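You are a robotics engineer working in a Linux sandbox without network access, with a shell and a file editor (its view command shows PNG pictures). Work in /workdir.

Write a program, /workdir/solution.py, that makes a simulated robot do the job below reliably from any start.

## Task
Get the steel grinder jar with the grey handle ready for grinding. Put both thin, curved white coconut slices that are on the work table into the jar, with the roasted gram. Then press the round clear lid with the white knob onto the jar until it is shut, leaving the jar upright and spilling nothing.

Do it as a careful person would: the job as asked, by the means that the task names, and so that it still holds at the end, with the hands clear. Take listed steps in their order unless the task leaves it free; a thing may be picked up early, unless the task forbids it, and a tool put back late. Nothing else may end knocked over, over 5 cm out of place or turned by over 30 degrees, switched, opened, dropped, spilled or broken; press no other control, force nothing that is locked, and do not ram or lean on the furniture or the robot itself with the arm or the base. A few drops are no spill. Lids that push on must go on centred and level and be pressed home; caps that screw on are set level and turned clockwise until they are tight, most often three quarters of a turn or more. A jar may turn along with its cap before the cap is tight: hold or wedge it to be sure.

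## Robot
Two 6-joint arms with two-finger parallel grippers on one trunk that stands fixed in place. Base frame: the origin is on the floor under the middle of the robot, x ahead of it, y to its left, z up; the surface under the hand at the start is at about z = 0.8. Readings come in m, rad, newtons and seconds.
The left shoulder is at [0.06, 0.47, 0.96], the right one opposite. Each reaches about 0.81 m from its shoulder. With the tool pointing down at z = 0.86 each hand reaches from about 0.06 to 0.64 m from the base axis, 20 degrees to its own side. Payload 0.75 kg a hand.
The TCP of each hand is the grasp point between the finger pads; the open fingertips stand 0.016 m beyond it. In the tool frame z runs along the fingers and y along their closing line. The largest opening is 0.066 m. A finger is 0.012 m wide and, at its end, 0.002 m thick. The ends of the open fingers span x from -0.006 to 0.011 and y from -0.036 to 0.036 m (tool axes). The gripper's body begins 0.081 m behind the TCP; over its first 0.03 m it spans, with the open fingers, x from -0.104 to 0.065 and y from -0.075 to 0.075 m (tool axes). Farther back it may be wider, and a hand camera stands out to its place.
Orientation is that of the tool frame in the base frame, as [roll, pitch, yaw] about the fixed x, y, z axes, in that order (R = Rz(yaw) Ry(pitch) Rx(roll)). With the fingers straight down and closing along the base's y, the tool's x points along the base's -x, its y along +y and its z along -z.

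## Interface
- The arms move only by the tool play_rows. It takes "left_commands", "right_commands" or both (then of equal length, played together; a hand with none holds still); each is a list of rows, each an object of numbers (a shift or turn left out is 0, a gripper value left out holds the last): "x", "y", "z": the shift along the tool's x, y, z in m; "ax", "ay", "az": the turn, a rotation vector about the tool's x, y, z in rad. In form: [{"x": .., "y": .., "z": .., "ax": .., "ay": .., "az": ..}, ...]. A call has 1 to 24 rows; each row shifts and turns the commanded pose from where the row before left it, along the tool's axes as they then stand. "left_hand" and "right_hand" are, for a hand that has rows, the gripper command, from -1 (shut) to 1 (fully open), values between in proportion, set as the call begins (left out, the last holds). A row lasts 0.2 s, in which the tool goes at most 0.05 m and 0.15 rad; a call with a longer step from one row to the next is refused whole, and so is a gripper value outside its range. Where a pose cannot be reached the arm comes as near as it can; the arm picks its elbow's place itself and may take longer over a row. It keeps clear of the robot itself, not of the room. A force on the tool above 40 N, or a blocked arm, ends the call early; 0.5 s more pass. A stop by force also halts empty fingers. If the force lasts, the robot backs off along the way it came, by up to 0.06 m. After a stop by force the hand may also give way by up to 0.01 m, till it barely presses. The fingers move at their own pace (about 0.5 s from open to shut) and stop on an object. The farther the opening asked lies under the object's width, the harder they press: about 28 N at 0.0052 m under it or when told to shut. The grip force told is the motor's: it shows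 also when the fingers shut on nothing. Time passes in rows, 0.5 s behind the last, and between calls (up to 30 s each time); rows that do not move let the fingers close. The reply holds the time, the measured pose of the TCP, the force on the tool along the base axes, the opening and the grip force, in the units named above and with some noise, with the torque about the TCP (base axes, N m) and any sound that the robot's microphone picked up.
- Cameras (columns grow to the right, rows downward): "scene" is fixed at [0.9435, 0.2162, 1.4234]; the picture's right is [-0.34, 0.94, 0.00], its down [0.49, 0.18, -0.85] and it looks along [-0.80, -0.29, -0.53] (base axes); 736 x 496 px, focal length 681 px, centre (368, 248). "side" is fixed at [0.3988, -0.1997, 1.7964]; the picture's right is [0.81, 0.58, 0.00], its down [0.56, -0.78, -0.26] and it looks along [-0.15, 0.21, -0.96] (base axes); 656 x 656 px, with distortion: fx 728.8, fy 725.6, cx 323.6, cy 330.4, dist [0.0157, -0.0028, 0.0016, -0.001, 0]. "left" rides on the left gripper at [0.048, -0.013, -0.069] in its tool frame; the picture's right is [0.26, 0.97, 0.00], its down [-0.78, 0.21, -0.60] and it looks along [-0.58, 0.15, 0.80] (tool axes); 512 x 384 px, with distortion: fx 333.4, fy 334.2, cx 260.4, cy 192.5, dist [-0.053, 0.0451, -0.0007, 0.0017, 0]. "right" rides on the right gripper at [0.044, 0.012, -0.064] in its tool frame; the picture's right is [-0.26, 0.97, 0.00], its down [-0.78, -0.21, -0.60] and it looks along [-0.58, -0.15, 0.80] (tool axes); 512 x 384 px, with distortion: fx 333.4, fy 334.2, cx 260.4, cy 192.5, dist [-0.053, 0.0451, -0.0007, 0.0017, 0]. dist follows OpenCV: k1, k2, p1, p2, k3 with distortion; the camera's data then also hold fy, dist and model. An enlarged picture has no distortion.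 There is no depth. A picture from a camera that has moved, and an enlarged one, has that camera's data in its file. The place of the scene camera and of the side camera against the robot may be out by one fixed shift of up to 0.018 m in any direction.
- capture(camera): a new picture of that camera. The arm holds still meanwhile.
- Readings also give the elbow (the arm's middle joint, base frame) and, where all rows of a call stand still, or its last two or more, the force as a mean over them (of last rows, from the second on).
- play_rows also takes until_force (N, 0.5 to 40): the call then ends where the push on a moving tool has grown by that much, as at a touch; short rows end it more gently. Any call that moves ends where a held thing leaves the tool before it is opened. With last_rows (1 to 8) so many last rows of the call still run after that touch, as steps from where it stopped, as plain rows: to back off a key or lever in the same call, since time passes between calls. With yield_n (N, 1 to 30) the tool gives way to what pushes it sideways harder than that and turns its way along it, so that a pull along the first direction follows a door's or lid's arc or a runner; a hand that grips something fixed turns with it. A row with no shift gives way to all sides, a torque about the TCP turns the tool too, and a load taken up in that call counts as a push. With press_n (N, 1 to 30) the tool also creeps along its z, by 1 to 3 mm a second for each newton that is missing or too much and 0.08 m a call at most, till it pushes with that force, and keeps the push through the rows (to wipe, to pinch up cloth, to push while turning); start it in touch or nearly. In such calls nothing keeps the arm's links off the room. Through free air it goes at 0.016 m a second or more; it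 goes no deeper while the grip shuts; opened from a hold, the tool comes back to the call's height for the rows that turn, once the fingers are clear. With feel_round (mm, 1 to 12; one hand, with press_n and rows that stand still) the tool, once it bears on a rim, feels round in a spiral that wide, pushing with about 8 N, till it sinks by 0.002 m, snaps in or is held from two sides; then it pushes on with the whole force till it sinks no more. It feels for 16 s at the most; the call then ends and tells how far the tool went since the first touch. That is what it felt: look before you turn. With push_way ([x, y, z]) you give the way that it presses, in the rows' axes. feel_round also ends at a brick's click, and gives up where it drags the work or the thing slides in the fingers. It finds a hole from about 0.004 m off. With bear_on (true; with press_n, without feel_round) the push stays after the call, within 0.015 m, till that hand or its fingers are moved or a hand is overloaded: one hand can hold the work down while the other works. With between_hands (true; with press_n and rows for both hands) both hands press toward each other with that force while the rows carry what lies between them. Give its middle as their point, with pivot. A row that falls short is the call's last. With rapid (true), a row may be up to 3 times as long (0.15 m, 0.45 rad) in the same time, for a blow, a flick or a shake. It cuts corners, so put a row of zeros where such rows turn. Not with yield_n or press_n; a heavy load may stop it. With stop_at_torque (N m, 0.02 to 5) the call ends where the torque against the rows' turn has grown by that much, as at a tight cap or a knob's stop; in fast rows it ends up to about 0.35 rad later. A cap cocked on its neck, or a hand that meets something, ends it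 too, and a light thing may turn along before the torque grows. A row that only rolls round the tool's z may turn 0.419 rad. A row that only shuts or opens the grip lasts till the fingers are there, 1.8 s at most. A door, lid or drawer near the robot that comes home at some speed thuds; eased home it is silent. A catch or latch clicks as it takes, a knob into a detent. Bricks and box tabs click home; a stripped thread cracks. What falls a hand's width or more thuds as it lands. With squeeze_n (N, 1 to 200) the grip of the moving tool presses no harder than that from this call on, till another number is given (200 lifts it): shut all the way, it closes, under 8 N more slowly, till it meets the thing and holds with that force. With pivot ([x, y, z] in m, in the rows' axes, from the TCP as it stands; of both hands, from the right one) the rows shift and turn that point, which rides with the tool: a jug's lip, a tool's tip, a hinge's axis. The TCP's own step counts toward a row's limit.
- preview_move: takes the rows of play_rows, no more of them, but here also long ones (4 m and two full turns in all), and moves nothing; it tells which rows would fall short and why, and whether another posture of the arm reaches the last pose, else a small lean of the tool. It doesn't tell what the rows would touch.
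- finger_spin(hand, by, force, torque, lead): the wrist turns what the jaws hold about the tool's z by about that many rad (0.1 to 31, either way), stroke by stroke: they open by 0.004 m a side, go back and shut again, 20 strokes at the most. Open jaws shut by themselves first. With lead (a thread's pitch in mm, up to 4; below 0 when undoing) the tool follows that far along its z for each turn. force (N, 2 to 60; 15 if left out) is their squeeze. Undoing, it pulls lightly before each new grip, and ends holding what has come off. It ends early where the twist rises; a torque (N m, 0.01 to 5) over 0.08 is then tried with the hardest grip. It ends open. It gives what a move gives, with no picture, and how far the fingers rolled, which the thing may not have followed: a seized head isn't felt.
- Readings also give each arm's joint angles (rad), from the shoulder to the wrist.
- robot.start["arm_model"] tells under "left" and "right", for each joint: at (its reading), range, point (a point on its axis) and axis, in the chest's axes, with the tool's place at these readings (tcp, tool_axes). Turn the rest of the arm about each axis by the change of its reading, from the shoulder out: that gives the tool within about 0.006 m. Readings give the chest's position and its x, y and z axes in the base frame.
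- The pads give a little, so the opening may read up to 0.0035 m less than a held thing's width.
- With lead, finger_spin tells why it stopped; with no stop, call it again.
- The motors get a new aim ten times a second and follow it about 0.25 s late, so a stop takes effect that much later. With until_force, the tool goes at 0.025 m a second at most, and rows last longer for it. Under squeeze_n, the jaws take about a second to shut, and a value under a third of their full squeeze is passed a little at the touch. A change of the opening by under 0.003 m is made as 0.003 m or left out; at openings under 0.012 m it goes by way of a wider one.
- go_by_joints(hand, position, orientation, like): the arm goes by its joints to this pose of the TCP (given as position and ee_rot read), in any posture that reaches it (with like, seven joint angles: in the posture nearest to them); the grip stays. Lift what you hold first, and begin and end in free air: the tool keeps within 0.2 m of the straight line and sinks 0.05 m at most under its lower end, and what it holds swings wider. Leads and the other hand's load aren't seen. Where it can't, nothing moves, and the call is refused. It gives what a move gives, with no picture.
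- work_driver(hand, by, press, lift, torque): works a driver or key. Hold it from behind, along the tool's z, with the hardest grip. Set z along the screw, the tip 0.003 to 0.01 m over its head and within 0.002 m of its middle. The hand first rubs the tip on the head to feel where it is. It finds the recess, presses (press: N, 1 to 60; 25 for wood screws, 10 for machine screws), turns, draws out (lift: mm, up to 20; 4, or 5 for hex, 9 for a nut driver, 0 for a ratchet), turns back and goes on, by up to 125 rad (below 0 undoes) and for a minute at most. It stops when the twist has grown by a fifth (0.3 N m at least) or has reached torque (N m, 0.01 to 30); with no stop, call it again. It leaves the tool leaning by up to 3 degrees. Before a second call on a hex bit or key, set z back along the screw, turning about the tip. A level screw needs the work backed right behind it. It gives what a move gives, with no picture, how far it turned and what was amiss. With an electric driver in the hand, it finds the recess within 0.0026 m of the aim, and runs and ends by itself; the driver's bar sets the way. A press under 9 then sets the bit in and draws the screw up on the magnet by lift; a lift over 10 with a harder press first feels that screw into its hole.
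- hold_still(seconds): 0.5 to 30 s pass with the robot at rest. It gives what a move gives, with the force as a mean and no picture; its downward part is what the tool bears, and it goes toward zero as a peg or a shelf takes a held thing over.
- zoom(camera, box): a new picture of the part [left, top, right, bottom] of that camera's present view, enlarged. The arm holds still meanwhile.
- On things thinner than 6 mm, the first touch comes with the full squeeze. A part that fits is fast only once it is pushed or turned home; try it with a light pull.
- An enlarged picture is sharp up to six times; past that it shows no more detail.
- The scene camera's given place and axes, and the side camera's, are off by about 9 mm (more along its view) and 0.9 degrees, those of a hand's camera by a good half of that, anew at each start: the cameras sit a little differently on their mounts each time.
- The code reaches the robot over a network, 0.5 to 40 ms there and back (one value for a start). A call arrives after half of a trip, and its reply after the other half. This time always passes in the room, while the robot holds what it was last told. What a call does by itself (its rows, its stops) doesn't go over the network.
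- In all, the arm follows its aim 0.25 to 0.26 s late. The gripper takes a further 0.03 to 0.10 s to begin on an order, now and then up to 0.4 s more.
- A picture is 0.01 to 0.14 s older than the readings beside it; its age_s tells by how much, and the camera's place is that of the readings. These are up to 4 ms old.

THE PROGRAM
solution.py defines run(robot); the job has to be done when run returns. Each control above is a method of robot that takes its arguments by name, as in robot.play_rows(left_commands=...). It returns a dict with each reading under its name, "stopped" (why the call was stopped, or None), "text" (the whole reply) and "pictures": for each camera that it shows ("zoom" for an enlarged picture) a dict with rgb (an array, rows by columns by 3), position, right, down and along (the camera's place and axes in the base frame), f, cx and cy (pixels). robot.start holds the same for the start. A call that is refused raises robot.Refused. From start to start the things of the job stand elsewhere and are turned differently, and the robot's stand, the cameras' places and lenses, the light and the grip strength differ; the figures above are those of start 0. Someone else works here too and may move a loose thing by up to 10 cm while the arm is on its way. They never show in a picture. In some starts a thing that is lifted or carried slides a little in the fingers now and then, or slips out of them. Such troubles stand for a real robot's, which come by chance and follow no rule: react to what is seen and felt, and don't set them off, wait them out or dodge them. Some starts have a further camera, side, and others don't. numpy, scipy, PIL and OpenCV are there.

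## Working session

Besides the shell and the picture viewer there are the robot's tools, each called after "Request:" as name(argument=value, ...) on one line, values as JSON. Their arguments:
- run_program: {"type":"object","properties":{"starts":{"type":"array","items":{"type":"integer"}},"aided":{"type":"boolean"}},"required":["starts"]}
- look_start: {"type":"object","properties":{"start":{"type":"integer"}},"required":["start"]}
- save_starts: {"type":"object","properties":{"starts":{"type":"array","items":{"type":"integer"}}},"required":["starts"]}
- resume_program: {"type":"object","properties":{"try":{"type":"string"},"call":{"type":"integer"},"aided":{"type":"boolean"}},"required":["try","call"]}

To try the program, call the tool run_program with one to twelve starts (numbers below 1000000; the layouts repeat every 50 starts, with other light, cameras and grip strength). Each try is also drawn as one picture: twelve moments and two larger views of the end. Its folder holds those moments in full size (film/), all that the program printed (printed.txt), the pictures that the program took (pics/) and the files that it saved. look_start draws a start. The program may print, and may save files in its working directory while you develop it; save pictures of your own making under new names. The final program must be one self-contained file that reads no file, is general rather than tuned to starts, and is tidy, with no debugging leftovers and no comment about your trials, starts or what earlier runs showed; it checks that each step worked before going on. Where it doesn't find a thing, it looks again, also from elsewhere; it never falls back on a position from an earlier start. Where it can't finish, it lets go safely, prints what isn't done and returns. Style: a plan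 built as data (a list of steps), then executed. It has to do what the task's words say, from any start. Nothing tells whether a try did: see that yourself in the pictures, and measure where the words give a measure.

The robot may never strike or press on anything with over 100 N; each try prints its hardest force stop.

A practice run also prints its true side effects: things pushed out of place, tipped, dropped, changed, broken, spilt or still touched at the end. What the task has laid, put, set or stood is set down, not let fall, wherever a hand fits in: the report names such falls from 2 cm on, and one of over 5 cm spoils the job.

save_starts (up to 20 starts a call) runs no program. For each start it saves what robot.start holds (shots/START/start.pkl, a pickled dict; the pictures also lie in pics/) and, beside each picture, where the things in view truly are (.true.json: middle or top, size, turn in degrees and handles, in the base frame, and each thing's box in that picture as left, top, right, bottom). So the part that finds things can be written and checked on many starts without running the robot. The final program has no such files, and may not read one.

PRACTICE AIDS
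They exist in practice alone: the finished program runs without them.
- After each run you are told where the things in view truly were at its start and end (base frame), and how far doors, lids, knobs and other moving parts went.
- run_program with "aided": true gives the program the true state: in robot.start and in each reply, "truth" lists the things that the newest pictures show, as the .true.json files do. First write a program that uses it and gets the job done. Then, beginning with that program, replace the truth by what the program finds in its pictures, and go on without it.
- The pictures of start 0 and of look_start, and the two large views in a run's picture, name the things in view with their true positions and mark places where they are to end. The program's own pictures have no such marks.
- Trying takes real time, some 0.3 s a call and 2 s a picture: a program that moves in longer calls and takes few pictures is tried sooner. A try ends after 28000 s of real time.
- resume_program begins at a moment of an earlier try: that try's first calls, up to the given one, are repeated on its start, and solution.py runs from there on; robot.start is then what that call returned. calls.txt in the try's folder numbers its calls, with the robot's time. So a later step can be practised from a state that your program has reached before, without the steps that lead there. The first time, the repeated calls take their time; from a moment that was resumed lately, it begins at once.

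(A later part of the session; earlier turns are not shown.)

```bash
cd /workdir; cat dev/src/7_job.py
```

```text
# ----------------------------------------------------------------------------------- the job

# Poses of the left hand for looking over the table (x, y, z, heading and pitch in degrees);
# the right hand mirrors them.
SURVEY = ((0.20, 0.27, 1.10, -15, -12), (0.22, 0.08, 1.08, -15, -12), (0.38, 0.36, 1.08, -105, -10),
          (0.36, 0.20, 1.00, -95, 0), (0.50, 0.22, 1.02, 175, -10), (0.34, 0.04, 1.00, 70, -5))
SURVEY_SHIFTS = ((0.0, 0.0), (0.0, -0.03), (0.0, 0.05))     # for looking again from elsewhere
SPARE_SPOTS = box(np.arange(0.065, 0.25, 0.02), np.arange(-0.28, 0.29, 0.02), [TABLE])    # from the near edge
AROUND_RIM = cylinder((0.08, 0.09), (0.07, 0.15))
SLICES = 2
SLICE_SQUEEZE = 7.5     # a slice breaks under a firm grip
HANDOVER_COST = 15.0
OFF_THE_LATCH = np.array([-0.0008, 0.0, 0.0])   # the latch stands close beside the lid's way down
ON_ITS_FACES = 0.0045   # the opening under which a slice has rolled in the fingers and may hang lower
EMPTY = 0.0007          # the opening under which the fingers hold nothing


class Job:
    """What is known of the things, and the actions that the plan is made of."""

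    def __init__(self, robot):
        self.robot = robot
        self.arms = [Arm(robot, name) for name in ("left", "right")]
        self.table = None
        self.misses = 0                 # surveys in a row that did not find everything
        self.jar = self.lid = None      # poses of their feet
        self.lid_in_hand = None
        self.lid_aim = OFF_THE_LATCH    # where the lid is aimed, from the jar's middle
        self.slices = []                # those on the table
        self.released = 0               # the slices let go over the gram
        self.loaded = 0                 # the slices known to lie in the jar
        self.taken = NO_POINTS          # the spots in the jar that these cover
        self.parked = False

    def other(self, arm):
        return self.arms[arm is self.arms[0]]

    @property
    def snapped(self):
        return any(arm.snapped for arm in self.arms)

    @property
    def shut(self):
        """Whether the lid was heard to go home, and was last seen to sit on the jar."""
        if self.lid is None or not self.snapped:
            return False
        return np.linalg.norm(self.lid[:3, 3] - self.jar[:3, 3] - UP * SEAT) < 0.007 and tilt_of(self.lid) < 0.05

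    # Looking.

    def look(self, arm, points=None):
        """A picture from a hand. A whole one is placed by the table's grain, and refines the hand's pose."""
        view = arm.capture(points)
        view.mask_fingers()
        modelled = view.hand
        if points is None and self.table.settle(view):
            arm.touch_up = view.hand @ np.linalg.inv(modelled)
        else:
            view.hand, view.pose = arm.touch_up @ view.hand, arm.touch_up @ view.pose
        return view

    def watch(self, worker):
        """An enlarged picture of the jar's top from the hand that isn't working."""
        return self.look(self.other(worker), place(self.jar, AROUND_RIM))

    def sweep(self, arm, take):
        """Pictures of the table from all round, each made by take()."""
        self.other(arm).park()
        arm.rise()
        arm.grip(OPEN)
        ahead, aside = SURVEY_SHIFTS[self.misses % len(SURVEY_SHIFTS)]
        views = []
        for x, y, z, heading, pitch in SURVEY:
            position = x + ahead, arm.side * (y + aside), z
            arm.move(hand_pose(position, arm.side * np.radians(heading), np.radians(pitch)))
            views.append(take())
        arm.park()
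        return views

    def calibrate(self):
        """Calibrates both arms on their first sweeps, and gives the pictures of these."""
        shots = []
        for arm in self.arms:
            views = self.sweep(arm, arm.capture)
            find_mount(arm, views)
            for view in views:
                arm.locate(view)
                view.mask_fingers()
                shots.append((arm, view))
        self.table = TableMap(shots)
        return [view for _, view in shots]

    def survey(self):
        """Finds the jar, the lid and the slices anew."""
        if self.table is None:
            views = self.calibrate()
        else:
            views = [view for arm in self.arms for view in self.sweep(arm, lambda: self.look(arm))]
        self.misses += 1
        self.slices = []
        area = Grid(WORK_AREA, 0.002)
        jar, self.lid = find_jar(views, area), find_standing(views, LID_RING, area)
        if self.lid is None and self.jar is not None:
            self.lid = find_standing(views, LID_RING, Grid.around(self.jar[:2, 3], 0.06, 0.002), TABLE + SEAT, 5)
            jar = self.jar if jar is None and self.lid is not None else jar
        if jar is None or self.lid is None:
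            raise Trouble(f"the {'jar' if jar is None else 'lid'} is not in sight")
        self.jar = jar
        if self.loaded < SLICES:
            hidden = place(jar, JAR_BODY), place(jar, JAR_HANDLE), place(self.lid, LID_BODY)
            area = Grid(WORK_AREA, 0.001)
            self.slices = find_slices(paleness(views, area, hidden), area, not self.released)[:SLICES]
            counts = [self.released, SLICES - len(self.slices)]
            counts.append(self.count_slices() if any(counts) else 0)
            self.loaded = self.released = int(np.median(counts))
        if len(self.slices) + self.loaded >= SLICES:
            self.misses = 0

    def look_down(self, target):
        """Brings the hand that gets there best to look straight down on a target; gives that arm."""
        options = [option for slant, pitch in ((0, -25), (6, -20), (12, -10))
                   for option in viewpoints(target, 0.23, np.radians(slant), np.radians(pitch))]
        choices = [(cheapest(arm, options, self.jar), arm) for arm in self.arms]
        choices = [(option.cost + 3 * apart(arm.pose[:3, 3], target), option, arm) for option, arm in choices if option]
        if not choices:
            raise Trouble("no hand can look down on the jar")
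        _, option, arm = min(choices, key=lambda choice: choice[0])
        self.post_watcher(arm, option.pose[:3, 3])
        arm.grip(OPEN)
        arm.travel(option.pose)
        return arm

    def count_slices(self):
        """How many slices are to be seen in the jar."""
        for _ in range(3):
            arm = self.look_down(np.r_[self.jar[:2, 3], GRAM])
            if self.check_jar(arm):
                view = self.look(arm, place(self.jar, cylinder((0.06, GRAM - TABLE))))
                count, self.taken = slices_in_jar(view, self.jar)
                return count
        raise Trouble("the jar does not stay put")

    def post_watcher(self, worker, *places):
        """Brings the other hand to where it sees the jar and keeps off the worker at these places."""
        watcher, rim = self.other(worker), self.jar[:3, 3] + UP * 0.1
        options = []
        for distance, slant, pitch in ((0.4, 49, 20), (0.47, 49, 20), (0.5, 58, 28), (0.6, 62, 30)):
            for option in viewpoints(rim, distance, np.radians(slant), np.radians(pitch)):
                spot = option.pose[:3, 3]
                if all(apart(spot, each) > 0.22 and watcher.side * (spot - each)[1] > 0.15 for each in (rim, *places)):
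                    cost = option.cost + 3 * apart(spot, watcher.pose[:3, 3]) - 8 * watcher.side * (spot - rim)[1]
                    options.append(replace(option, cost=cost))
        choice = cheapest(watcher, options, self.jar)
        if choice is None:
            watcher.park()
        elif np.abs(gap(watcher.pose, choice.pose)).max() > 0.05:
            watcher.travel(choice.pose)
            watcher.grip(OPEN)
            self.look(watcher)

    def check_jar(self, worker):
        """Measures the jar anew with both hands' cameras; tells whether it has stayed where it was."""
        before, own = self.jar, self.look(worker)
        jar = fit_band([own, self.watch(worker)], JAR_RIM, before)
        if jar is None or apart(jar[:3, 3], before[:3, 3]) > 0.004:
            views = [own, self.look(self.other(worker))]
            centre = search_band(views, JAR_RIM, Grid.around(before[:2, 3], 0.12, 0.002))[0]
            views[1] = self.look(self.other(worker), AROUND_RIM + np.r_[centre, TABLE])
            jar = find_jar(views, Grid.around(centre, 0.01, 0.002))
        if jar is None:
            raise Trouble("the jar is no longer in sight")
        self.jar = jar
        return apart(jar[:3, 3], before[:3, 3]) < 0.004

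    # Picking up and putting down.

    def choose_pick(self, grasps, goals, lid):
        """The arm and the grasp by which a thing is best brought to one of goals(grasp), or else handed over."""
        plans = []
        for pitch, arm in product(PITCHES, self.arms):
            least = min((cost for cost, _, _ in plans), default=np.inf)
            grasp = cheapest(arm, (each for each in grasps if each.pitch == pitch and each.cost < least), self.jar, lid)
            if grasp and grasp.cost < least:
                goal = cheapest(arm, goals(grasp), self.jar)
                plans.append((grasp.cost + (goal.cost if goal else HANDOVER_COST), arm, grasp))
        return min(plans, key=lambda plan: plan[0], default=(None, None, None))[1:]

    def approach(self, arm, grasp):
        """Brings the open hand to a little over a grasp, and gives its picture from there."""
        self.post_watcher(arm, grasp.pose[:3, 3])
        arm.rise()
        arm.grip(grasp.opening)
        arm.travel(grasp.pose)
        way = arm.way_up(grasp.pose)
        arm.move(way[5], 0.03)
        open_jar_near = self.lid[2, 3] < TABLE + SEAT / 2 and apart(grasp.pose[:3, 3], self.jar[:3, 3]) < 0.3
        if open_jar_near and not self.check_jar(arm):
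            raise Trouble("the jar has been moved")
        arm.move(way[3], 0.02)
        arm.move(arm.raised(grasp.pose, 0.028), 0.02)
        return self.look(arm)

    def off_slices(self, grasps):
        """These grasps, made dearer where a slice that is still to be fetched lies between or under the fingers."""
        others = np.vstack([NO_POINTS] + [arc.line for arc in self.slices])
        for grasp in grasps:
            x, y, _ = (place(np.linalg.inv(grasp.pose), others) - FINGERTIP).T
            in_the_way = (np.abs(x) < 0.011) & (np.abs(y) < grasp.opening / 2 + 0.008)
            yield replace(grasp, cost=grasp.cost + 5 * in_the_way.sum())

    def lift(self, arm, pitch, foot, points):
        """Lifts what is in the fingers: a thing that stands on `foot`, with this outline."""
        to_tool = np.linalg.inv(arm.pose)
        arm.load = Load(pitch, place(to_tool, foot), place(to_tool, points))
        arm.move(arm.raised(arm.pose, 0.014), 0.012, within=0.004)
        self.check_load(arm)
        arm.rise()
        self.check_load(arm)

    @staticmethod
    def check_load(arm):
        if arm.opening < EMPTY:
            raise Trouble("it has slipped from the fingers")

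    @staticmethod
    def let_go(arm):
        arm.grip(np.clip(arm.opening + 0.012, 0.018, OPEN))
        arm.load = None
        arm.rise()

    def bring(self, arm, goals, height, outline=NO_POINTS):
        """Carries the load to `height` over the best of goals() at the jar, wherever that now is.

        Gives that goal, or None if the arm reaches none.
        """
        for _ in range(3):
            goal = cheapest(arm, goals(), self.jar, load=outline)
            if goal is None:
                return None
            self.post_watcher(arm)
            arm.travel(goal.pose)
            arm.move(arm.raised(goal.pose, height), 0.02)
            self.check_load(arm)
            before = self.jar
            if self.check_jar(arm):
                return shifted(goal.pose, self.jar[:3, 3] - before[:3, 3])
        raise Trouble("the jar does not stay put")

    def spare_spots(self, shoulder, start):
        """Free spots of the table, each with a cost that grows away from `start` and out of easy reach."""
        for spot in SPARE_SPOTS + [self.table.near_edge, 0.0, 0.0]:
            room = clearance(LID_BODY + spot, self.jar, self.lid)
            if room > 0.015 and all(apart(spot, arc.middle) > 0.09 for arc in self.slices):
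                yield 100 * max(apart(spot, shoulder), 0.5) + 100 * max(0.05 - room, 0) + 10 * apart(spot, start), spot

    def set_down(self, arm):
        """Puts the load on a free spot of the table, within reach of the arm nearest to the jar."""
        shoulder = min((each.shoulder for each in self.arms), key=lambda point: apart(point, self.jar[:3, 3]))
        options = [Option(cost, hand_pose(spot, heading, arm.load.pitch, point=arm.load.foot))
                   for cost, spot in self.spare_spots(shoulder, arm.pose[:3, 3]) for heading in HEADINGS]
        spot = cheapest(arm, options, self.jar, self.lid, arm.load.points)
        if spot is None:
            raise Trouble("there is no free spot to put it down")
        self.other(arm).park()
        arm.travel(spot.pose)
        arm.move(arm.raised(spot.pose, 0.025), 0.02)
        self.look(arm)
        arm.lower(shifted(spot.pose, -UP * 0.002))
        arm.ease()
        self.let_go(arm)

    def free_hands(self):
        """Puts down whatever is held, and takes the hands up."""
        for arm in self.arms:
            arm.play([arm.command] * 5)
            if arm.opening < EMPTY or self.shut or (arm.load is None and arm.squeeze > 1):
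                self.let_go(arm)
            arm.rise()
            if arm.load is not None:
                self.set_down(arm)

    # The slices.

    def pinch(self, arm, grasp, arc):
        """Brings the fingertips down on both sides of a slice, and shuts them gently."""
        if not shows_slice(self.approach(arm, grasp), arc):
            raise Trouble("the slice is no longer where it was")
        least, most = (0.002, 0.0115) if grasp.opening == SLICE_OPENING else (0.03, 0.062)
        for _ in range(3):
            if arm.touch_down(shifted(grasp.pose, -UP * 0.002)) > 0.0055:
                raise Trouble("a finger has landed on something")
            arm.grip(0.0, SLICE_SQUEEZE)
            if arm.opening < least:
                raise Trouble("the fingers have missed the slice")
            if arm.opening < most:
                return
            arm.grip(grasp.opening)
            arm.move(arm.raised(grasp.pose, 0.012), 0.012)
        raise Trouble("the fingers do not close on the slice")

    def drag_slice(self, arc):
        """Drags a slice that no upright hand can get at to a spot where one can."""
        def way_to(spot):
            return np.linspace(0, spot - arc.middle, round(apart(spot, arc.middle) / 0.015) + 2)[1:]

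        def free(spot):
            points = np.vstack([place(grasp.pose, hand_surface(grasp.opening)), arc.line])
            swept = (points + way_to(spot)[:, None]).reshape(-1, 3)
            return (clearance(swept, self.jar, self.lid) > ROOM
                    and all(cKDTree(swept).query(other.line)[0].min() > 0.012 for other in self.slices)
                    and arm.joints_for(shifted(grasp.pose, spot - arc.middle)) is not None)

        arm, grasp = self.choose_pick(list(self.off_slices(drag_grasps(arc))), lambda grasp: (), self.lid)
        spots = [] if arm is None else sorted(self.spare_spots(arm.shoulder, arc.middle), key=lambda each: each[0])
        spot = next((spot for _, spot in spots if free(spot)), None)
        if spot is None:
            raise Trouble("no hand can get at the slice")
        self.pinch(arm, grasp, arc)
        start = arm.pose
        try:
            for shift in way_to(spot):
                arm.move(shifted(start, shift), 0.008)
        finally:
            self.let_go(arm)

    def load_slice(self):
        """Brings one slice from the table onto the gram, or else to where it is easier to get at."""
        def drops(grasp):
            return slice_drops(self.jar, place(np.linalg.inv(grasp.pose), arc.line), self.taken)

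        if not self.slices:
            raise Trouble("no slice is in sight on the table")
        arc = self.slices.pop(0)
        arm, grasp = self.choose_pick(list(self.off_slices(slice_grasps(arc))), drops, self.lid)
        if arm is None:
            return self.drag_slice(arc)
        self.pinch(arm, grasp, arc)
        self.lift(arm, 0.0, place(arm.pose, FINGERTIP) - UP * 0.005, arc.line + UP * 0.003)

        drop = self.bring(arm, lambda: drops(grasp), 0.07, arm.load.points)
        if drop is None:
            return self.set_down(arm)
        arm.move(arm.raised(drop, 0.05), 0.012, within=0.003)
        arm.move(arm.raised(drop, 0.02), 0.012)
        if arm.opening < ON_ITS_FACES:
            drop = shifted(drop, UP * 0.005)
        if arm.lower(drop, 0.005) > 0.006:
            raise Trouble("the hand does not get down to the gram")
        if not self.check_jar(arm):
            raise Trouble("the jar has been moved")
        self.check_load(arm)
        self.let_go(arm)
        self.released += 1
        self.loaded = min(self.count_slices(), self.released)

    # The lid.

    def seats(self, grasp):
        """The hand's poses with the lid, held by this grasp, on the jar."""
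        return knob_grasps(frame(position=self.jar[:3, 3] + UP * SEAT), [grasp.pitch])

    def take_lid(self):
        """Lifts the lid by its knob; gives the arm and the grasp."""
        arm, grasp = self.choose_pick(list(knob_grasps(self.lid, PITCHES)), self.seats, None)
        if arm is None:
            raise Trouble("no hand can get at the lid")
        lid = fit_band([self.approach(arm, grasp)], LID_RING, self.lid, 3)
        if lid is None:
            raise Trouble("the lid is no longer where it was")
        pose = shifted(grasp.pose, lid[:3, 3] - self.lid[:3, 3])
        if arm.lower(pose) > 0.003:
            raise Trouble("a finger has landed on something")
        arm.move(pose, 0.012, within=0.0015)
        arm.grip(0.0)
        if not 0.022 < arm.opening < 0.035:
            raise Trouble("the fingers have missed the lid's knob")
        self.lid_in_hand, self.lid = np.linalg.inv(arm.pose) @ lid, None
        self.lift(arm, grasp.pitch, lid[:3, 3], place(lid, LID_BODY))
        return arm, grasp

    def held_lid(self, arm):
        """The lid's pose: its tilt as the other hand sees it, its place as this one does."""
        self.check_load(arm)
        own, other = self.look(arm), self.watch(arm)
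        lid = fit_band([own, other], LID_RING, own.hand @ self.lid_in_hand, 5, (0.012, 0.005, 0.002))
        if lid is None:
            raise Trouble("the lid does not show in the fingers")
        for view, free in ((other, 5), (own, 3)):
            refined = fit_band([view], LID_RING, lid, free, (0.003, 0.002))
            lid = lid if refined is None else refined
        self.lid_in_hand = np.linalg.inv(own.hand) @ lid
        return lid

    def seated_hand(self, arm, shift):
        """The hand's pose, turned as little as may be, that holds the lid level and so far off its seat."""
        lid = self.held_lid(arm)
        change = np.r_[self.jar[:3, 3] + UP * SEAT + shift - lid[:3, 3], np.cross(lid[:3, 2], UP)]
        return nudge(change, lid[:3, 3]) @ arm.pose

    def seat_lid(self, arm):
        """Lowers the lid until its skirt is inside the jar's rim; tells whether it got there.

        A lid that catches on the rim leans toward the side that it has to go to. One that stays
        level has met the latch.
        """
        aside = self.jar[:3, :3] @ self.lid_aim
        for height in (0.02, 0.011):
            arm.move(self.seated_hand(arm, aside + UP * height), 0.012, within=0.0015)
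        arm.lower(self.seated_hand(arm, aside), 0.002)
        lid = np.linalg.inv(self.jar) @ self.held_lid(arm)
        if lid[2, 3] + LID_RING.radius * tilt_of(lid) < JAR_TOP - 0.0007:
            return True
        way = lid[:3, 2] * [1, 1, 0] if tilt_of(lid) > 0.025 else OFF_THE_LATCH
        self.lid_aim = self.lid_aim + 0.001 * way / np.linalg.norm(way)
        arm.ease()
        return False

    def press(self, arm):
        """Presses straight down, harder and harder, until the lid snaps home or the arm nears its limit."""
        start = arm.pose
        for _ in range(14):
            if self.snapped or arm.force[2] > 28 or np.linalg.norm(arm.force) > 35:
                break
            arm.move(shifted(start, UP * (arm.pose[2, 3] - start[2, 3] - 0.004)), 0.012)
        arm.ease()

    def close_jar(self):
        """Takes the lid by its knob, sets it on the jar and presses it home."""
        arm, grasp = self.take_lid()
        self.lid_aim = OFF_THE_LATCH
        for each in self.arms:
            each.snapped = False
        for _ in range(5):
            if self.bring(arm, lambda: self.seats(grasp), 0.04) is None:
                return self.set_down(arm)
            try:
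                if self.seat_lid(arm):
                    self.press(arm)
            except Trouble as trouble:
                self.check_load(arm)
                print(f"while setting the lid on: {trouble}")
            if self.snapped:
                break
        else:
            raise Trouble("the lid does not go home")
        self.lid = frame(position=self.jar[:3, 3] + UP * SEAT)
        self.let_go(arm)
        arm = self.look_down(self.lid[:3, 3] - UP * 0.04)
        self.lid = fit_band([self.look(arm), self.watch(arm)], LID_RING, self.lid, 5, (0.01, 0.005, 0.002))

    def clear_hands(self):
        for arm in self.arms:
            arm.park()
        self.parked = True


@dataclass(frozen=True)
class Step:
    name: str
    act: object
    done: object
    tries: int


PLAN = [
    Step("find the jar, its lid and the slices", Job.survey, lambda job: job.lid is not None and job.slices, 4),
    Step("put the first slice into the jar", Job.load_slice, lambda job: job.loaded >= 1, 8),
    Step("put the second slice into the jar", Job.load_slice, lambda job: job.loaded >= 2, 8),
    Step("press the lid shut", Job.close_jar, lambda job: job.shut, 6),
    Step("take the hands clear", Job.clear_hands, lambda job: job.parked, 2),
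]


def carry_out(job, step):
    """Tries a step until its check holds; before each further try, looks at everything anew."""
    for attempt in range(step.tries):
        try:
            if attempt:
                job.free_hands()
                job.survey()
            if not step.done(job):
                step.act(job)
            if step.done(job):
                return True
        except (Trouble, job.robot.Refused) as trouble:
            print(f"{step.name}: {trouble}")
    return False


def run(robot):
    job = Job(robot)
    for index, step in enumerate(PLAN):
        if not carry_out(job, step):
            for tidy_up in (job.free_hands, job.clear_hands):
                try:
                    tidy_up()
                except (Trouble, robot.Refused) as trouble:
                    print(f"while stopping: {trouble}")
            print("Not done: " + "; ".join(later.name for later in PLAN[index:]) + ".")
            return
    print("Done: both slices are in the jar and its lid is shut.")
```

```bash
cd /workdir; cat dev/src/5_detect.py
```

```text
# ---------------------------------------------------------------------------- finding things

def whiteness(rgb):
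    return np.log(rgb[..., 1] + rgb[..., 2] + 20)


def blueness(rgb):
    return np.log((rgb[..., 2] + 12) / (rgb[..., 0] + 12))


@dataclass(frozen=True)
class Band:
    """A level ring on a round thing that stands out from what lies on both sides of it."""
    radius: float
    height: float       # over the thing's foot
    width: float
    shade: object       # what it has more of than its surroundings
    contrast: float     # the least that counts


JAR_RIM = Band(0.0565, 0.1022, 0.004, blueness, 0.08)
LID_RING = Band(0.0541, 0.0087, 0.0096, whiteness, 0.12)


def search_band(views, band, grid, foot=TABLE):
    """The best place on the grid for a band's middle, and the share of its edges that show there."""
    pad = int((band.radius + band.width) / grid.step) + 2
    wide = Grid(tuple(np.add(grid.box, np.array([-1, -1, 1, 1]) * pad * grid.step)), grid.step)
    votes = np.zeros((3,) + wide.size[::-1], np.float32)
    for view in views:
        rgb, seen = view.from_above(wide, foot + band.height)
        shade = cv2.GaussianBlur(band.shade(rgb), (0, 0), 0.7)
        slope = np.array(np.gradient(shade)[::-1])
        votes[:2] += seen * slope / (np.hypot(*slope) + band.contrast / 5)
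        votes[2] += seen
    offsets = np.stack(np.meshgrid(*[np.arange(-pad, pad + 1) * grid.step] * 2))
    radii = np.hypot(*offsets) + 1e-9
    inner, outer = (np.exp(-((radii - band.radius - side * band.width / 2) / grid.step) ** 2) for side in (-1, 1))
    total = (inner + outer).sum()
    agree = sum(cv2.filter2D(votes[axis], -1, (inner - outer) * offsets[axis] / radii / total) for axis in (0, 1))
    shown = cv2.filter2D(votes[2], -1, (inner + outer) / total)
    score = (agree / np.maximum(shown + 0.1, min(0.5 * len(views), 1.5)))[pad:-pad, pad:-pad]
    best = np.unravel_index(score.argmax(), score.shape)
    return grid.xy(best[::-1]), float(score[best])


def trace_band(view, band, pose, span):
    """The rays to the middle line of a band, looked for within `span` of where `pose` puts it."""
    step = 0.0002
    half = round(band.width / 2 / step)
    flank = min(half, 10)
    reach = round(span / step) + half + flank
    outward = direction(np.linspace(0, 2 * np.pi, 180, endpoint=False))
    radii = band.radius + step * np.arange(-reach, reach + 1)
    pixels = view.pixels(place(pose, outward[:, None] * radii[:, None] + UP * band.height)).astype(np.float32)
    shade = band.shade(cv2.remap(cv2.GaussianBlur(view.rgb, (0, 0), 0.7), pixels, None, cv2.INTER_LINEAR))
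    clear = cv2.remap(view.clear, pixels, None, cv2.INTER_NEAREST).all(1)
    shade = ndimage.uniform_filter1d(shade, 3, 0, mode="wrap")
    rise = ndimage.correlate1d(shade, np.r_[-np.ones(flank), 0, np.ones(flank)] / flank, 1)
    up, down = rise[:, flank:-flank - 2 * half], -rise[:, flank + 2 * half:-flank]
    best = np.sqrt(np.maximum(up, 0) * np.maximum(down, 0)).argmax(1)
    rows = np.arange(len(best))
    good = clear & (np.minimum(up, down)[rows, best] > band.contrast) & (best > 0) & (best < up.shape[1] - 1)
    return view.rays(pixels[rows, best + half + flank][good]) @ view.pose[:3, :3].T


def off_circle(eye, rays, pose, radius, height):
    """How far outside a circle of a thing the rays pass."""
    eye, rays = place(np.linalg.inv(pose), eye), rays @ pose[:3, :3]
    return np.linalg.norm(eye[:2] + rays[:, :2] * (height - eye[2]) / rays[:, 2:], axis=1) - radius


def fit_band(views, band, pose, free=2, spans=(0.005, 0.002)):
    """The pose of a band's thing, refined from `pose`; None if it isn't there.

    Of x, y, z and the two tilts, the first `free` may change.
    """
    scale = np.array([0.001, 0.001, 0.001, 0.02, 0.02])[:free]
    for span in spans:
        traces = [(view.pose[:3, 3], trace_band(view, band, pose, span)) for view in views]
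        if sum(len(rays) for _, rays in traces) < 45:
            return None

        def moved(change):
            return nudge(np.r_[change, np.zeros(6 - free)], pose[:3, 3]) @ pose

        def misses(change):
            return np.concatenate([off_circle(eye, rays, moved(change), band.radius, band.height)
                                   for eye, rays in traces] + [0.00002 * change / scale])

        fit = least_squares(misses, np.zeros(free), loss="cauchy", f_scale=0.0004, x_scale=scale)
        pose = moved(fit.x)
    return pose if (np.abs(fit.fun[:-free]) < 0.0008).sum() >= 45 else None


def find_standing(views, band, grid, foot=TABLE, free=2):
    centre, score = search_band(views, band, grid, foot)
    return fit_band(views, band, frame(position=[*centre, foot]), free) if score > 0.2 else None


def cylinder(*sections):
    """Corner points round the z axis, from (radius, height) pairs."""
    outward = direction(np.linspace(0, 2 * np.pi, 24, endpoint=False))
    return np.vstack([outward * radius + UP * height for radius, height in sections])


def box(xs, ys, zs):
    return np.array([(x, y, z) for x in xs for y in ys for z in zs])


GRAM = TABLE + 0.054        # the top of the gram in the jar
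SPINDLE = TABLE + 0.063     # the top of the spindle in its middle
JAR_TOP = 0.104             # over the jar's foot
SEAT = 0.0995               # of the lid's foot over the jar's, before it is pressed home
JAR_BODY = cylinder((0.066, 0.0), (0.066, 0.014), (0.059, JAR_TOP))
JAR_HANDLE = box((0.05, 0.124), (-0.014, 0.014), (0.0, 0.113))
LID_BODY = cylinder((0.06, 0.0), (0.06, 0.01), (0.016, 0.047))


def find_jar(views, grid):
    """The pose of the jar's foot, with x toward its handle, or None."""
    jar = find_standing(views, JAR_RIM, grid)
    if jar is None:
        return None
    angles = np.radians(np.arange(0, 360, 2))
    top = direction(angles)[:, None] * np.linspace(0.066, 0.1, 12)[:, None] + jar[:3, 3] + UP * 0.111
    pale, count = np.zeros(len(angles)), np.zeros(len(angles))
    for view in views:
        pixels = view.pixels(top).astype(np.float32)
        clear = cv2.remap(view.clear, pixels, None, cv2.INTER_NEAREST)
        rgb = cv2.remap(view.rgb, pixels, None, cv2.INTER_LINEAR)
        table = view.rgb[view.clear > 0]
        grey = np.minimum(blueness(rgb) - np.median(blueness(table)), whiteness(rgb) - np.median(whiteness(table)))
        pale += (np.clip(grey, -0.1, 0.2) * clear).mean(1)
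        count += clear.mean(1)
    pale = ndimage.gaussian_filter1d(pale / (count + 0.2), 2, mode="wrap")
    return frame(turn(UP * angles[pale.argmax()]), jar[:3, 3])


def paleness(views, grid, hidden):
    """How much paler than its surroundings each place of the table is; views with glare on it count less."""
    total, weights = np.zeros((2,) + grid.size[::-1])
    for view in views:
        clear = view.clear
        for body in hidden:
            clear = clear & view.without(body, 0.006)
        rgb, seen = view.from_above(grid, TABLE + 0.004, clear)
        if seen.any():
            shade = cv2.GaussianBlur(whiteness(rgb), (0, 0), 0.0008 / grid.step)
            shade = np.where(seen, shade, masked_blur(shade, seen, 0.008 / grid.step))
            coarse = cv2.resize(shade, None, fx=grid.step / 0.003, fy=grid.step / 0.003, interpolation=cv2.INTER_AREA)
            around = cv2.resize(ndimage.median_filter(coarse, 13), grid.size)
            weight = seen * np.exp(-3 * (around - np.median(around[seen])).clip(-0.5, 1.5))
            total, weights = total + weight * (shade - around), weights + weight
    return total / np.maximum(weights, 1e-6)


@dataclass
class Slice:
    """A coconut slice on the table, as an arc."""
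    centre: np.ndarray
    radius: float
    facing: float       # the angle from the arc's centre to its middle
    length: float
    width: float
    merit: float

    @classmethod
    def through(cls, spots, merit):
        """The arc that fits these spots best."""
        mean = spots.mean(0)
        along, across = np.linalg.svd(spots - mean, full_matrices=False)[2]
        bend = np.polyfit((spots - mean) @ along, (spots - mean) @ across, 2)[0]

        def misses(centre):
            radii = np.linalg.norm(spots - centre, axis=1)
            return radii - radii.mean()

        centre = least_squares(misses, mean + 0.03 * np.sign(bend) * across, x_scale=0.01, max_nfev=30).x
        arms = (spots - centre) @ [1, 1j]
        facing, radius = np.angle(arms.mean()), np.abs(arms).mean()
        angles = np.angle(arms * np.exp(-1j * facing))
        length, width = np.sqrt(12) * radius * angles.std(), np.sqrt(12) * np.abs(arms).std()
        return cls(centre, radius, facing, length, width, merit)

    def at(self, way):
        """The point so far along the arc from its middle, and the arc's heading there."""
        angle = self.facing + way / self.radius
        return np.r_[self.centre, TABLE] + self.radius * direction(angle), angle + np.pi / 2

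    @property
    def shaped(self):
        return 0.012 < self.radius < 0.12 and 0.036 < self.length < 0.068 and 0.004 < self.width < 0.012

    @property
    def middle(self):
        return self.at(0.0)[0]

    @property
    def line(self):
        return np.array([self.at(way)[0] for way in np.linspace(-0.5, 0.5, 13) * self.length])


def blobs(mask, grid, least, most):
    """The connected parts of a mask whose area lies between these limits."""
    count, labels, stats, _ = cv2.connectedComponentsWithStats(
        cv2.morphologyEx(mask.astype(np.uint8), cv2.MORPH_OPEN, np.ones((3, 3))))
    return [np.nonzero(labels == label) for label in range(1, count)
            if least < stats[label, cv2.CC_STAT_AREA] * grid.step ** 2 < most]


def two_arcs(spots, merit):
    """The two arcs that best fit the spots of two slices which touch or cross."""
    bearings = np.angle((spots - spots.mean(0)) @ [1, 1j])
    least, best = np.inf, []
    for angle, fold in product(np.linspace(0, np.pi, 6, endpoint=False), (1, 2)):
        first = np.sin(fold * bearings + angle) > 0
        for _ in range(6):
            if not 0.2 < first.mean() < 0.8:
                break
            arcs = [Slice.through(spots[part], merit) for part in (first, ~first)]
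            distances = np.array([cKDTree(arc.line[:, :2]).query(spots)[0] for arc in arcs])
            first = distances[0] < distances[1]
            if all(arc.shaped for arc in arcs) and (miss := np.mean(distances.min(0) ** 2)) < least:
                least, best = miss, arcs
    return best


def merit_of(pale, blob, level, step):
    """How clearly a blob that is paler than `level` stands out, ends sharply and has calm surroundings."""
    own = np.zeros(pale.shape, bool)
    own[blob] = True
    distance, to_others = (cv2.distanceTransform((~mask).astype(np.uint8), cv2.DIST_L2, 3) * step
                           for mask in (own, (pale > level) & ~ndimage.binary_dilation(own)))
    unrest = np.median(np.abs(pale[(distance > 0.005) & (distance < 0.018)]))
    runs_on = np.percentile(np.where(to_others > 0.002, pale, 0)[(distance > 0.003) & (distance < 0.005)], 97)
    return float(np.median(pale[blob]) - 3 * unrest - runs_on / 2)


def find_slices(pale, grid, both):
    """The pale, thin, curved things in a map of paleness, the likeliest first.

    If `both` slices are looked for and none lies by itself, a blob may be the two together.
    """
    found, heaps = [], []
    for level in (0.35, 0.25, 0.5):
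        for blob in blobs(pale > level, grid, 200e-6, 1100e-6):
            spots, merit = grid.xy(np.transpose(blob[::-1])), merit_of(pale, blob, level, grid.step)
            arc, area = Slice.through(spots, merit), len(spots) * grid.step ** 2
            if merit > 0.17 and all(apart(arc.middle, old.middle) > 0.008 for old in found):
                if arc.shaped and area > 0.75 * arc.length * arc.width:
                    found.append(arc)
                elif area > 480e-6:
                    heaps.append((spots, merit))
    if both and heaps and not found:
        found = two_arcs(*max(heaps, key=lambda heap: heap[1]))
    return sorted(found, key=lambda arc: -arc.merit)


def shows_slice(view, arc):
    """Whether a picture from close by still shows something pale where a slice was."""
    pixels = view.pixels(arc.line[2:-2] + UP * 0.004).astype(np.float32)
    clear = cv2.remap(view.clear, pixels[None], None, cv2.INTER_NEAREST)[0] > 0
    shade = whiteness(cv2.remap(view.rgb, pixels[None], None, cv2.INTER_LINEAR))[0]
    table = np.percentile(whiteness(view.rgb[view.clear > 0]), 30)
    return not clear.any() or np.percentile(shade[clear], 25) > table + 0.25


def slices_in_jar(view, jar):
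    """How many slices lie on the gram, and the spots that they cover, in the jar's frame."""
    grid = Grid.around(jar[:2, 3], 0.056, 0.0005)
    rgb, seen = view.from_above(grid, GRAM + 0.004)
    offsets = grid.points() - jar[:2, 3]
    radii = np.linalg.norm(offsets, axis=-1)
    seen &= (radii < 0.048) & (radii > 0.009)
    shade = cv2.GaussianBlur(blueness(rgb) + 0.3 * whiteness(rgb), (0, 0), 1.5)
    slope = least_squares(lambda plane: (shade - offsets @ plane[:2] - plane[2])[seen][::7], np.zeros(3), loss="soft_l1",
                          f_scale=0.05).x
    shade = np.where(seen, shade - offsets @ slope[:2] - slope[2], 0).astype(np.float32)
    bars = np.zeros_like(shade)
    for angle in np.linspace(0, np.pi, 12, endpoint=False):
        end = np.round(14 * direction(angle)[:2]).astype(int)
        bar = cv2.line(np.zeros((33, 33), np.uint8), (16 - end).tolist(), (16 + end).tolist(), 1, 3)
        bars = np.maximum(bars, cv2.morphologyEx(shade, cv2.MORPH_OPEN, bar))
    parts = blobs(bars > 0.17, grid, 100e-6, 1.0)
    count = sum(1 + (len(part[0]) * grid.step ** 2 > 560e-6) for part in parts)
    spots = np.vstack([np.zeros((0, 2))] + [grid.xy(np.transpose(part[::-1])[::10]) for part in parts])
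    return count, place(np.linalg.inv(jar), np.c_[spots, np.full(len(spots), GRAM)])
```

```bash
cd /workdir; cat dev/dbg.py; cat dev/build.sh; cat dev/e12.py; cat dev/e14.py; cat dev/sm.sh dev/lg.sh dev/lost.py
```

```text
# ==== dev wrapper
import pickle, time
np.set_printoptions(linewidth=200, suppress=True, precision=4)
_LOG=open('log.txt','w'); _V=[]; _ST={'truth':None,'last':{},'t':0}
def _log(*a): print('%6.1f #%d'%(_ST['t'],_ST.get('n',0)),*a,file=_LOG,flush=True)
def _mm(x): return (np.asarray(x)*1e3).round(1)
def _wrap(cls,name,post):
    f=getattr(cls,name) if cls else globals()[name]
    def g(*a,**k):
        t=time.process_time()
        try: r=f(*a,**k)
        except Trouble as e: _log('!!',name,e); raise
        post(r,time.process_time()-t,*a,**k); return r
    if cls: setattr(cls,name,g)
    else: globals()[name]=g
def _truth(rep):
    for t in rep.get('truth') or []:
        if t['name'] in('coconut slice','jar spindle','grinder jar lid'):
            k=t['name']+str(t.get('size',[0])[0] if t['name']=='coconut slice' else ''); c=np.array(t['centre']); o=_ST['last'].get(k)
            if o is None or np.abs(o[0]-c).max()>0.0009 or o[1]!=t.get('tilt'):
                _ST['last'][k]=(c,t.get('tilt')); _log('      truth',k,c,t.get('tilt'),t.get('yaw'))
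def _note(r,dt,arm,rep):
    _ST['t']=rep['t']; ex=[l for l in rep['text'].split('\n') if not l.startswith(('left','right','chest','t:','stops so far','stopped'))]
    _log('    ',arm.name[0],_mm(arm.pose[:3,3]),'F',arm.force,'w',arm.opening,'g',rep[arm.name+'_finger_force'],rep.get('stopped') or '',ex or ''); _truth(rep)
_wrap(Arm,'note',_note)
def _look(v,dt,job,arm,points=None):
    v.truth=dict(_ST['last']); _V.append(v); _log('look',len(_V)-1,arm.name,'' if points is None else 'zoom %.1f'%(v.lens[0,0]/333),'matched',getattr(job.table,'matched',None),'touch',_mm(gap(arm.modelled(arm.joints,arm.errors),arm.pose)))
_wrap(Job,'look',_look)

_wrap(Job,'calibrate',lambda r,dt,job:(_V.extend(r),_log('calib %.1fs'%dt,job.table.links,'edge',_mm(job.table.near_edge),np.round(np.percentile(job.table.misses,[50,100]),2))))
_wrap(Job,'survey',lambda r,dt,job:_log('survey %.1fs'%dt,'jar',_mm(job.jar[:2,3]),round(np.degrees(np.arctan2(job.jar[1,0],job.jar[0,0]))),'lid',_mm(job.lid[:3,3]),[(_mm(a.middle[:2]).tolist(),_mm([a.radius,a.length,a.width]).tolist(),round(a.merit,2)) for a in job.slices]))
_wrap(Job,'choose_pick',lambda r,dt,job,*a:_log('pick none') if r[0] is None else _log('pick %.1fs'%dt,'open',r[1].opening,r[0].name,_mm(r[1].pose[:3,3]),'pitch',round(np.degrees(r[1].pitch)),'roll',round(np.degrees(r[1].pose[2,1])),'twist %.1f cost %.1f'%(r[0].twist(r[1].pose),r[1].cost)))
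_wrap(Job,'bring',lambda r,dt,job,arm,*a:_log('bring %.1fs'%dt,None if r is None else (_mm(r[:3,3]-job.jar[:3,3]),'pitch',round(-np.degrees(np.arcsin(r[2,0]))),'roll',round(np.degrees(r[2,1])),'twist %.1f'%arm.twist(r))))
_wrap(Job,'check_jar',lambda r,dt,job,*a:_log('jar',r,_mm(job.jar[:2,3])))
_wrap(Job,'count_slices',lambda r,dt,job:_log('count',r,len(job.taken)*2.5))
_wrap(Job,'held_lid',lambda r,dt,job,arm:_log('held lid',_mm(r[:3,3]-job.jar[:3,3]),np.degrees(r[:2,2]).round(2),'in hand',_mm(job.lid_in_hand[:3,3]),np.degrees(job.lid_in_hand[:2,2]).round(2)))
_wrap(Job,'press',lambda r,dt,job,arm:_log('pressed',job.snapped,arm.force))
_wrap(Job,'seat_lid',lambda r,dt,job,arm:_log('seated',r))
_wrap(Job,'drag_slice',lambda r,dt,job,arc:_log('dragged'))
_wrap(Job,'pinch',lambda r,dt,job,arm,*a:_log('shut on',arm.opening,arm.squeeze))
_wrap(Arm,'touch_down',lambda r,dt,arm,p:_log('touched',_mm(gap(p,arm.pose)[:3]),arm.force[2]))
_wrap(Job,'set_down',lambda r,dt,job,arm:_log('set down'))
_wrap(Arm,'lower',lambda r,dt,arm,p,*a:_log('lowered',_mm(gap(p,arm.pose))))
_wrap(None,'shows_slice',lambda r,dt,*a:_log('shows',r))
_wrap(None,'fit_band',lambda r,dt,v,b,p,free=2,*a:_log('  fit',len(v),'jar' if b is JAR_RIM else 'lid',free,None if r is None else (_mm(r[:3,3]),np.degrees(r[:2,2]).round(2))))
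_sij=slices_in_jar
def slices_in_jar(view,jar):
    n,sp=_sij(view,jar); view.jar=jar
    t=sum(1 for k,(c,_) in _ST['last'].items() if k.startswith('coconut') and apart(c,jar[:3,3])<0.055 and 0.85<c[2]<0.9)
    view.count=t if _ST['last'] else None
    _log('in jar: seen',n,'true',view.count,'WRONG' if _ST['last'] and n!=t else '')
    return (t if _ST['last'] and _TRUE_COUNT else n),sp
PLAN=[replace(s,act=Job.survey) if i==0 else s for i,s in enumerate(PLAN)]
_TRUE_COUNT=False; _KEEP=True
_run=run
_REPLAY=None   # (run, call)
class _Proxy:
    def __init__(self,robot):
        self._r=robot; self.Refused=robot.Refused; self.start=robot.start; self.queue=[]
        if _REPLAY:
            D=pickle.load(open(f'/workdir/runs/{_REPLAY[0]}/replies.pkl','rb')); self.start=D[0]; self.queue=D[1:_REPLAY[1]+1]
        self.rec=[self.start]
    def __getattr__(self,name):
        def call(**k):
            r=self.queue.pop(0) if self.queue else getattr(self._r,name)(**k)
            self.rec.append(r); _ST['n']=len(self.rec)-1
            if name in('capture','zoom'): _truth(r)
            return r
        return call
def run(robot):
    robot=_Proxy(robot); t0=time.time()
    try: _run(robot)
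    finally:
        _log('real time',time.time()-t0,time.strftime('%H:%M:%S'))
        if _KEEP: pickle.dump(robot.rec,open('replies.pkl','wb'))
        pickle.dump(dict(survey=[],extra=[dict(v.__dict__,rgb=v.rgb.astype('u1')) for v in _V],truth=robot.start.get('truth')),open('views.pkl','wb'))
#!/bin/bash
# no arg: final; "dbg": with logging wrapper; further args: more files appended
cd /workdir; cat dev/src/*.py > solution.py; for f in "$@"; do cat dev/$f.py >> solution.py; done; python3 -c "import ast;ast.parse(open('solution.py').read())"

import random, json
def _tr(name):
    return [v for k,v in _ST['last'].items() if k.startswith(name)][0]
_OUT=open('res.jsonl','w')
def _exp(robot):
    job=Job(robot); rnd=random.Random(int(robot.start['left_position'][0]*1e6))
    for cyc in range(5):
        try: job.free_hands(); job.survey()
        except Trouble as e: print('survey',e); continue
        if len(job.slices)<2: print('cycle',cyc,'found',len(job.slices),[(k[-5:],v[0].tolist(),v[1]) for k,v in _ST['last'].items() if k.startswith('coco')])
        while job.slices:
            arc=job.slices.pop(0); name='coconut slice0.05' if arc.radius>0.027 else 'coconut slice0.04'
            arm,g=job.choose_pick(list(slice_grasps(arc)),lambda g:(),job.lid)
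            if arm is None:
                try: job.drag_slice(arc)
                except Trouble as e: print('drag',str(e)[:70])
                continue
            sq=rnd.choice([2.5,4,6]); pace=rnd.choice([0.03,0.01])
            R=dict(n=_ST['n'],kind=name[-1],sq=sq,pace=pace,stage='approach')
            try:
                job.other(arm).park(); arm.rise(); arm.grip(g.opening); arm.travel(g.pose); way=arm.way_up(g.pose)
                arm.move(way[3],0.02); arm.move(arm.raised(g.pose,0.028),0.02); job.look(arm)
                R['left']=arm.lower(shifted(g.pose,-UP*0.002)); z=arm.pose[2,3]; arm.ease(); R['eased']=arm.pose[2,3]-z; R['fz']=arm.force[2]; R['stage']='shut'
                R['ws']=[]
                arm.grip(0.0,sq); R['ws'].append((arm.opening,arm.squeeze))
                for k in range(3):
                    if arm.opening>0.0105: arm.play([arm.command]*8); R['ws'].append((arm.opening,arm.squeeze))
                R['up']=arm.pose[2,3]-z
                if not 0.002<arm.opening<0.0115: raise Trouble('width')
                R['stage']='lift'; start=arm.pose[:3,3].copy()
                to_tool=np.linalg.inv(arm.pose); arm.load=Load(0.0,place(to_tool,place(arm.pose,FINGERTIP)-UP*0.005),place(to_tool,arc.line+UP*0.003))
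                arm.move(arm.raised(arm.pose,0.014),0.012,within=0.004); job.check_load(arm)
                R['lifted']=(arm.opening,arm.squeeze,_tr(name)[1]); R['stage']='rise'
                arm.move(arm.way_up(arm.pose)[-1],pace); job.check_load(arm); R['stage']='carry'; here=arm.pose.copy(); R['dist']=0.15
                spots=[s for c,s in job.spare_spots(arm.shoulder,start) if apart(s,arm.shoulder)<0.5 and apart(s,job.jar[:3,3])>0.17 and s[1]*arm.side>0.05]
                rnd.shuffle(spots)
                for far in (np.r_[0.30,arm.side*0.42],start[:2]):
                    Q=here.copy(); Q[:2,3]=far
                    if arm.joints_for(Q) is None: Q=here
                    a=arm.pose[:3,3].copy()
                    try: arm.move(Q,pace)
                    finally: R['dist']+=apart(a,arm.pose[:3,3])
                    job.check_load(arm)
                R['end']=(arm.opening,arm.squeeze,_tr(name)[1]); R['stage']='set'
                job.set_down(arm); R['stage']='ok'
            except Trouble as e:
                R['err']=str(e)[-90:-40]; R['z']=arm.pose[2,3]; R['at']=arm.pose[:2,3].tolist(); R['lands']=_tr(name)[0].tolist(); arm.load=None; job.let_go(arm)
            print(json.dumps(R),file=_OUT,flush=True)
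    pickle.dump(None,open('x','wb'))
_run=_exp

import random, json
def _tr(name):
    return [v for k,v in _ST['last'].items() if k.startswith(name)][0]
_OUT=open('res.jsonl','w')
def _lower(arm,pose,most):
    stalls,free=0,True; step=0.003
    while (left:=arm.pose[2,3]-pose[2,3])>step/4 and stalls<(most if left<0.0028 else 3):
        way=min(left,max(step,left-4*step))
        arm.move(shifted(pose,UP*(left-way)),0.012)
        gone=left-(arm.pose[2,3]-pose[2,3]); stalls=stalls+1 if gone<0.0004 else 0
    return left
def _exp(robot):
    job=Job(robot); rnd=random.Random(int(robot.start['left_position'][0]*1e6)+2)
    job.survey()
    for i,arc in enumerate(job.slices):
        name='coconut slice0.05' if arc.radius>0.027 else 'coconut slice0.04'
        arm,g=job.choose_pick(list(slice_grasps(arc)),lambda g:(),job.lid)
        if arm is None: continue
        job.other(arm).park(); arm.rise(); arm.grip(g.opening); arm.travel(g.pose); way=arm.way_up(g.pose)
        arm.move(way[3],0.02); arm.move(arm.raised(g.pose,0.028),0.02); job.look(arm)
        t0=_ST['t']; c0=_tr(name)[0]
        while _ST['t']<t0+420:
            L=rnd.choice(['one','ease','fz']); P=shifted(g.pose,np.r_[(_tr(name)[0]-c0)[:2],-0.002])
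            try:
                if L=='one': left=_lower(arm,P,1)
                else:
                    left=arm.lower(P); arm.ease()
                    if L=='fz' and arm.force[2]<2.5: arm.play([shifted(arm.command,-UP*min((3.5-arm.force[2])/900,0.008))]*2)
            except Trouble as e: print('lower',str(e)[:80]); arm.move(arm.raised(g.pose,0.012),0.012); continue
            z=P[2,3]+left
            for rep in range(2):
                sq=rnd.choice([5,7,7.9,9]); start=rnd.choice([0.022,0.015]); c=rnd.choice([0,0,0.0055 if name[-1]=='4' else 0.0035])
                R=dict(n=_ST['n'],kind=name[-1],L=L,sq=sq,start=start,c=c,rep=rep,left=left)
                try:
                    arm.grip(start); R['fz']=arm.force[2]; R['w0']=arm.opening; R['z0']=arm.pose[2,3]-z; t=_ST['t']
                    arm.grip(c,sq)
                except Trouble as e: R['err']='force' if 'limit' in str(e) else 'left'
                R.update(w=arm.opening,g=arm.squeeze,z1=arm.pose[2,3]-z,tilt=_tr(name)[1],dt=_ST['t']-t)
                print(json.dumps(R),file=_OUT,flush=True)
                if 'err' in R: break
            try: arm.grip(0.022)
            except Trouble: pass
            arm.move(arm.raised(g.pose,0.012),0.012)
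        arm.rise()
_run=_exp
_KEEP=False
#!/bin/bash
for r in "$@"; do echo "== $r $(python3 /workdir/dev/speck.py $r | cut -d' ' -f2- | sed 's/(\[[^]]*\], [0-9]*, [2-7][0-9]),\? \?//g')"; grep "shut on\|!!\|pick\|dragged\|set down\|seated\|pressed\|WRONG\|survey\|bring\|jar False\|touched" /workdir/runs/$r/log.txt | python3 -c "
import sys,re
out=[]
for l in sys.stdin:
    p=l.split(); n=p[1]; k=p[2]; r=' '.join(p[3:])
    if k=='survey': out.append('S%d'%r.count('(['))
    elif k=='pick': out.append('| pick '+('none' if r=='none' else p[6][0]+re.search(r'pitch (\S+)',r).group(1)+' c'+p[-1]))
    elif k=='touched': out.append('fz'+p[-1])
    elif k=='shut': out.append('w%.1f g%s'%(float(p[4])*1e3,p[5]))
    elif k=='bring': out.append('bring '+('None' if 'None' in r else 'p%s r%s'%re.search(r\"'pitch', (\S+), 'roll', (\S+),\",r).groups()))
    elif k=='pressed': out.append('pressed '+p[3]+' '+p[-1])
    elif k=='!!': out.append(n+' !!'+r[:70])
    else: out.append(k+' '+r[:30])
print(' '.join(out))"; done
#!/bin/bash
# lg.sh RUN FROM TO : log lines between two calls
awk -v a=$2 -v b=$3 '{n=substr($2,2)+0} n>=a&&n<=b' /workdir/runs/$1/log.txt | grep -v " look \|  fit " | sed "s/\['stops so far.*//" | cut -c1-150
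import glob,re,sys,numpy as np
for f in sorted(glob.glob('runs/*/log.txt')):
    if not any(f[5:].startswith(a) for a in sys.argv[1:]): continue
    L=open(f).read().split('\n'); hist=[]; tr={}; pend=None
    for l in L:
        m=re.search(r'truth coconut slice0.0(\d)\d \[(.*?)\] (\S+)',l)
        if m:
            c=np.array(m.group(2).split(),float); k=m.group(1)
            if pend and k==pend[0] and c[2]<0.87 and (len(pend)<3 or abs(pend[2]-c).max()>0.002) : pend=pend[:2]+[c]
            tr[k]=(c,m.group(3))
        m=re.search(r'#(\d+) +([lr]) \[(.*?)\] F \[(.*?)\] w (\S+) g (\S+)',l)
        if m:
            p=np.array(m.group(3).split(),float); w=float(m.group(5))*1e3
            if pend and int(m.group(1))>pend[1][0]+6:
                print(pend[1][1],'lands',(pend[2]*1e3).round() if len(pend)>2 else '?'); pend=None
            if 'left the tool' in l and hist:
                k=min(tr,key=lambda k:np.linalg.norm(tr[k][0][:2]*1e3-hist[-1][1][:2])) if tr else '?'
                h=[x for x in hist[-6:] if x[0]==m.group(2) and x[2]<12]
                pend=[k,(int(m.group(1)),'%s #%s k%s '%(f.split('/')[1].replace('start',''),m.group(1),k)+' '.join('z%.0f w%.1f g%.0f'%(x[1][2],x[2],x[3]) for x in h[-3:])+' | at %s row %s w%.1f g%s'%(p.round(),re.search(r'row (\d+)',l).group(1),w,m.group(6)))]
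            hist.append((m.group(2),p,w,float(m.group(6))))
```

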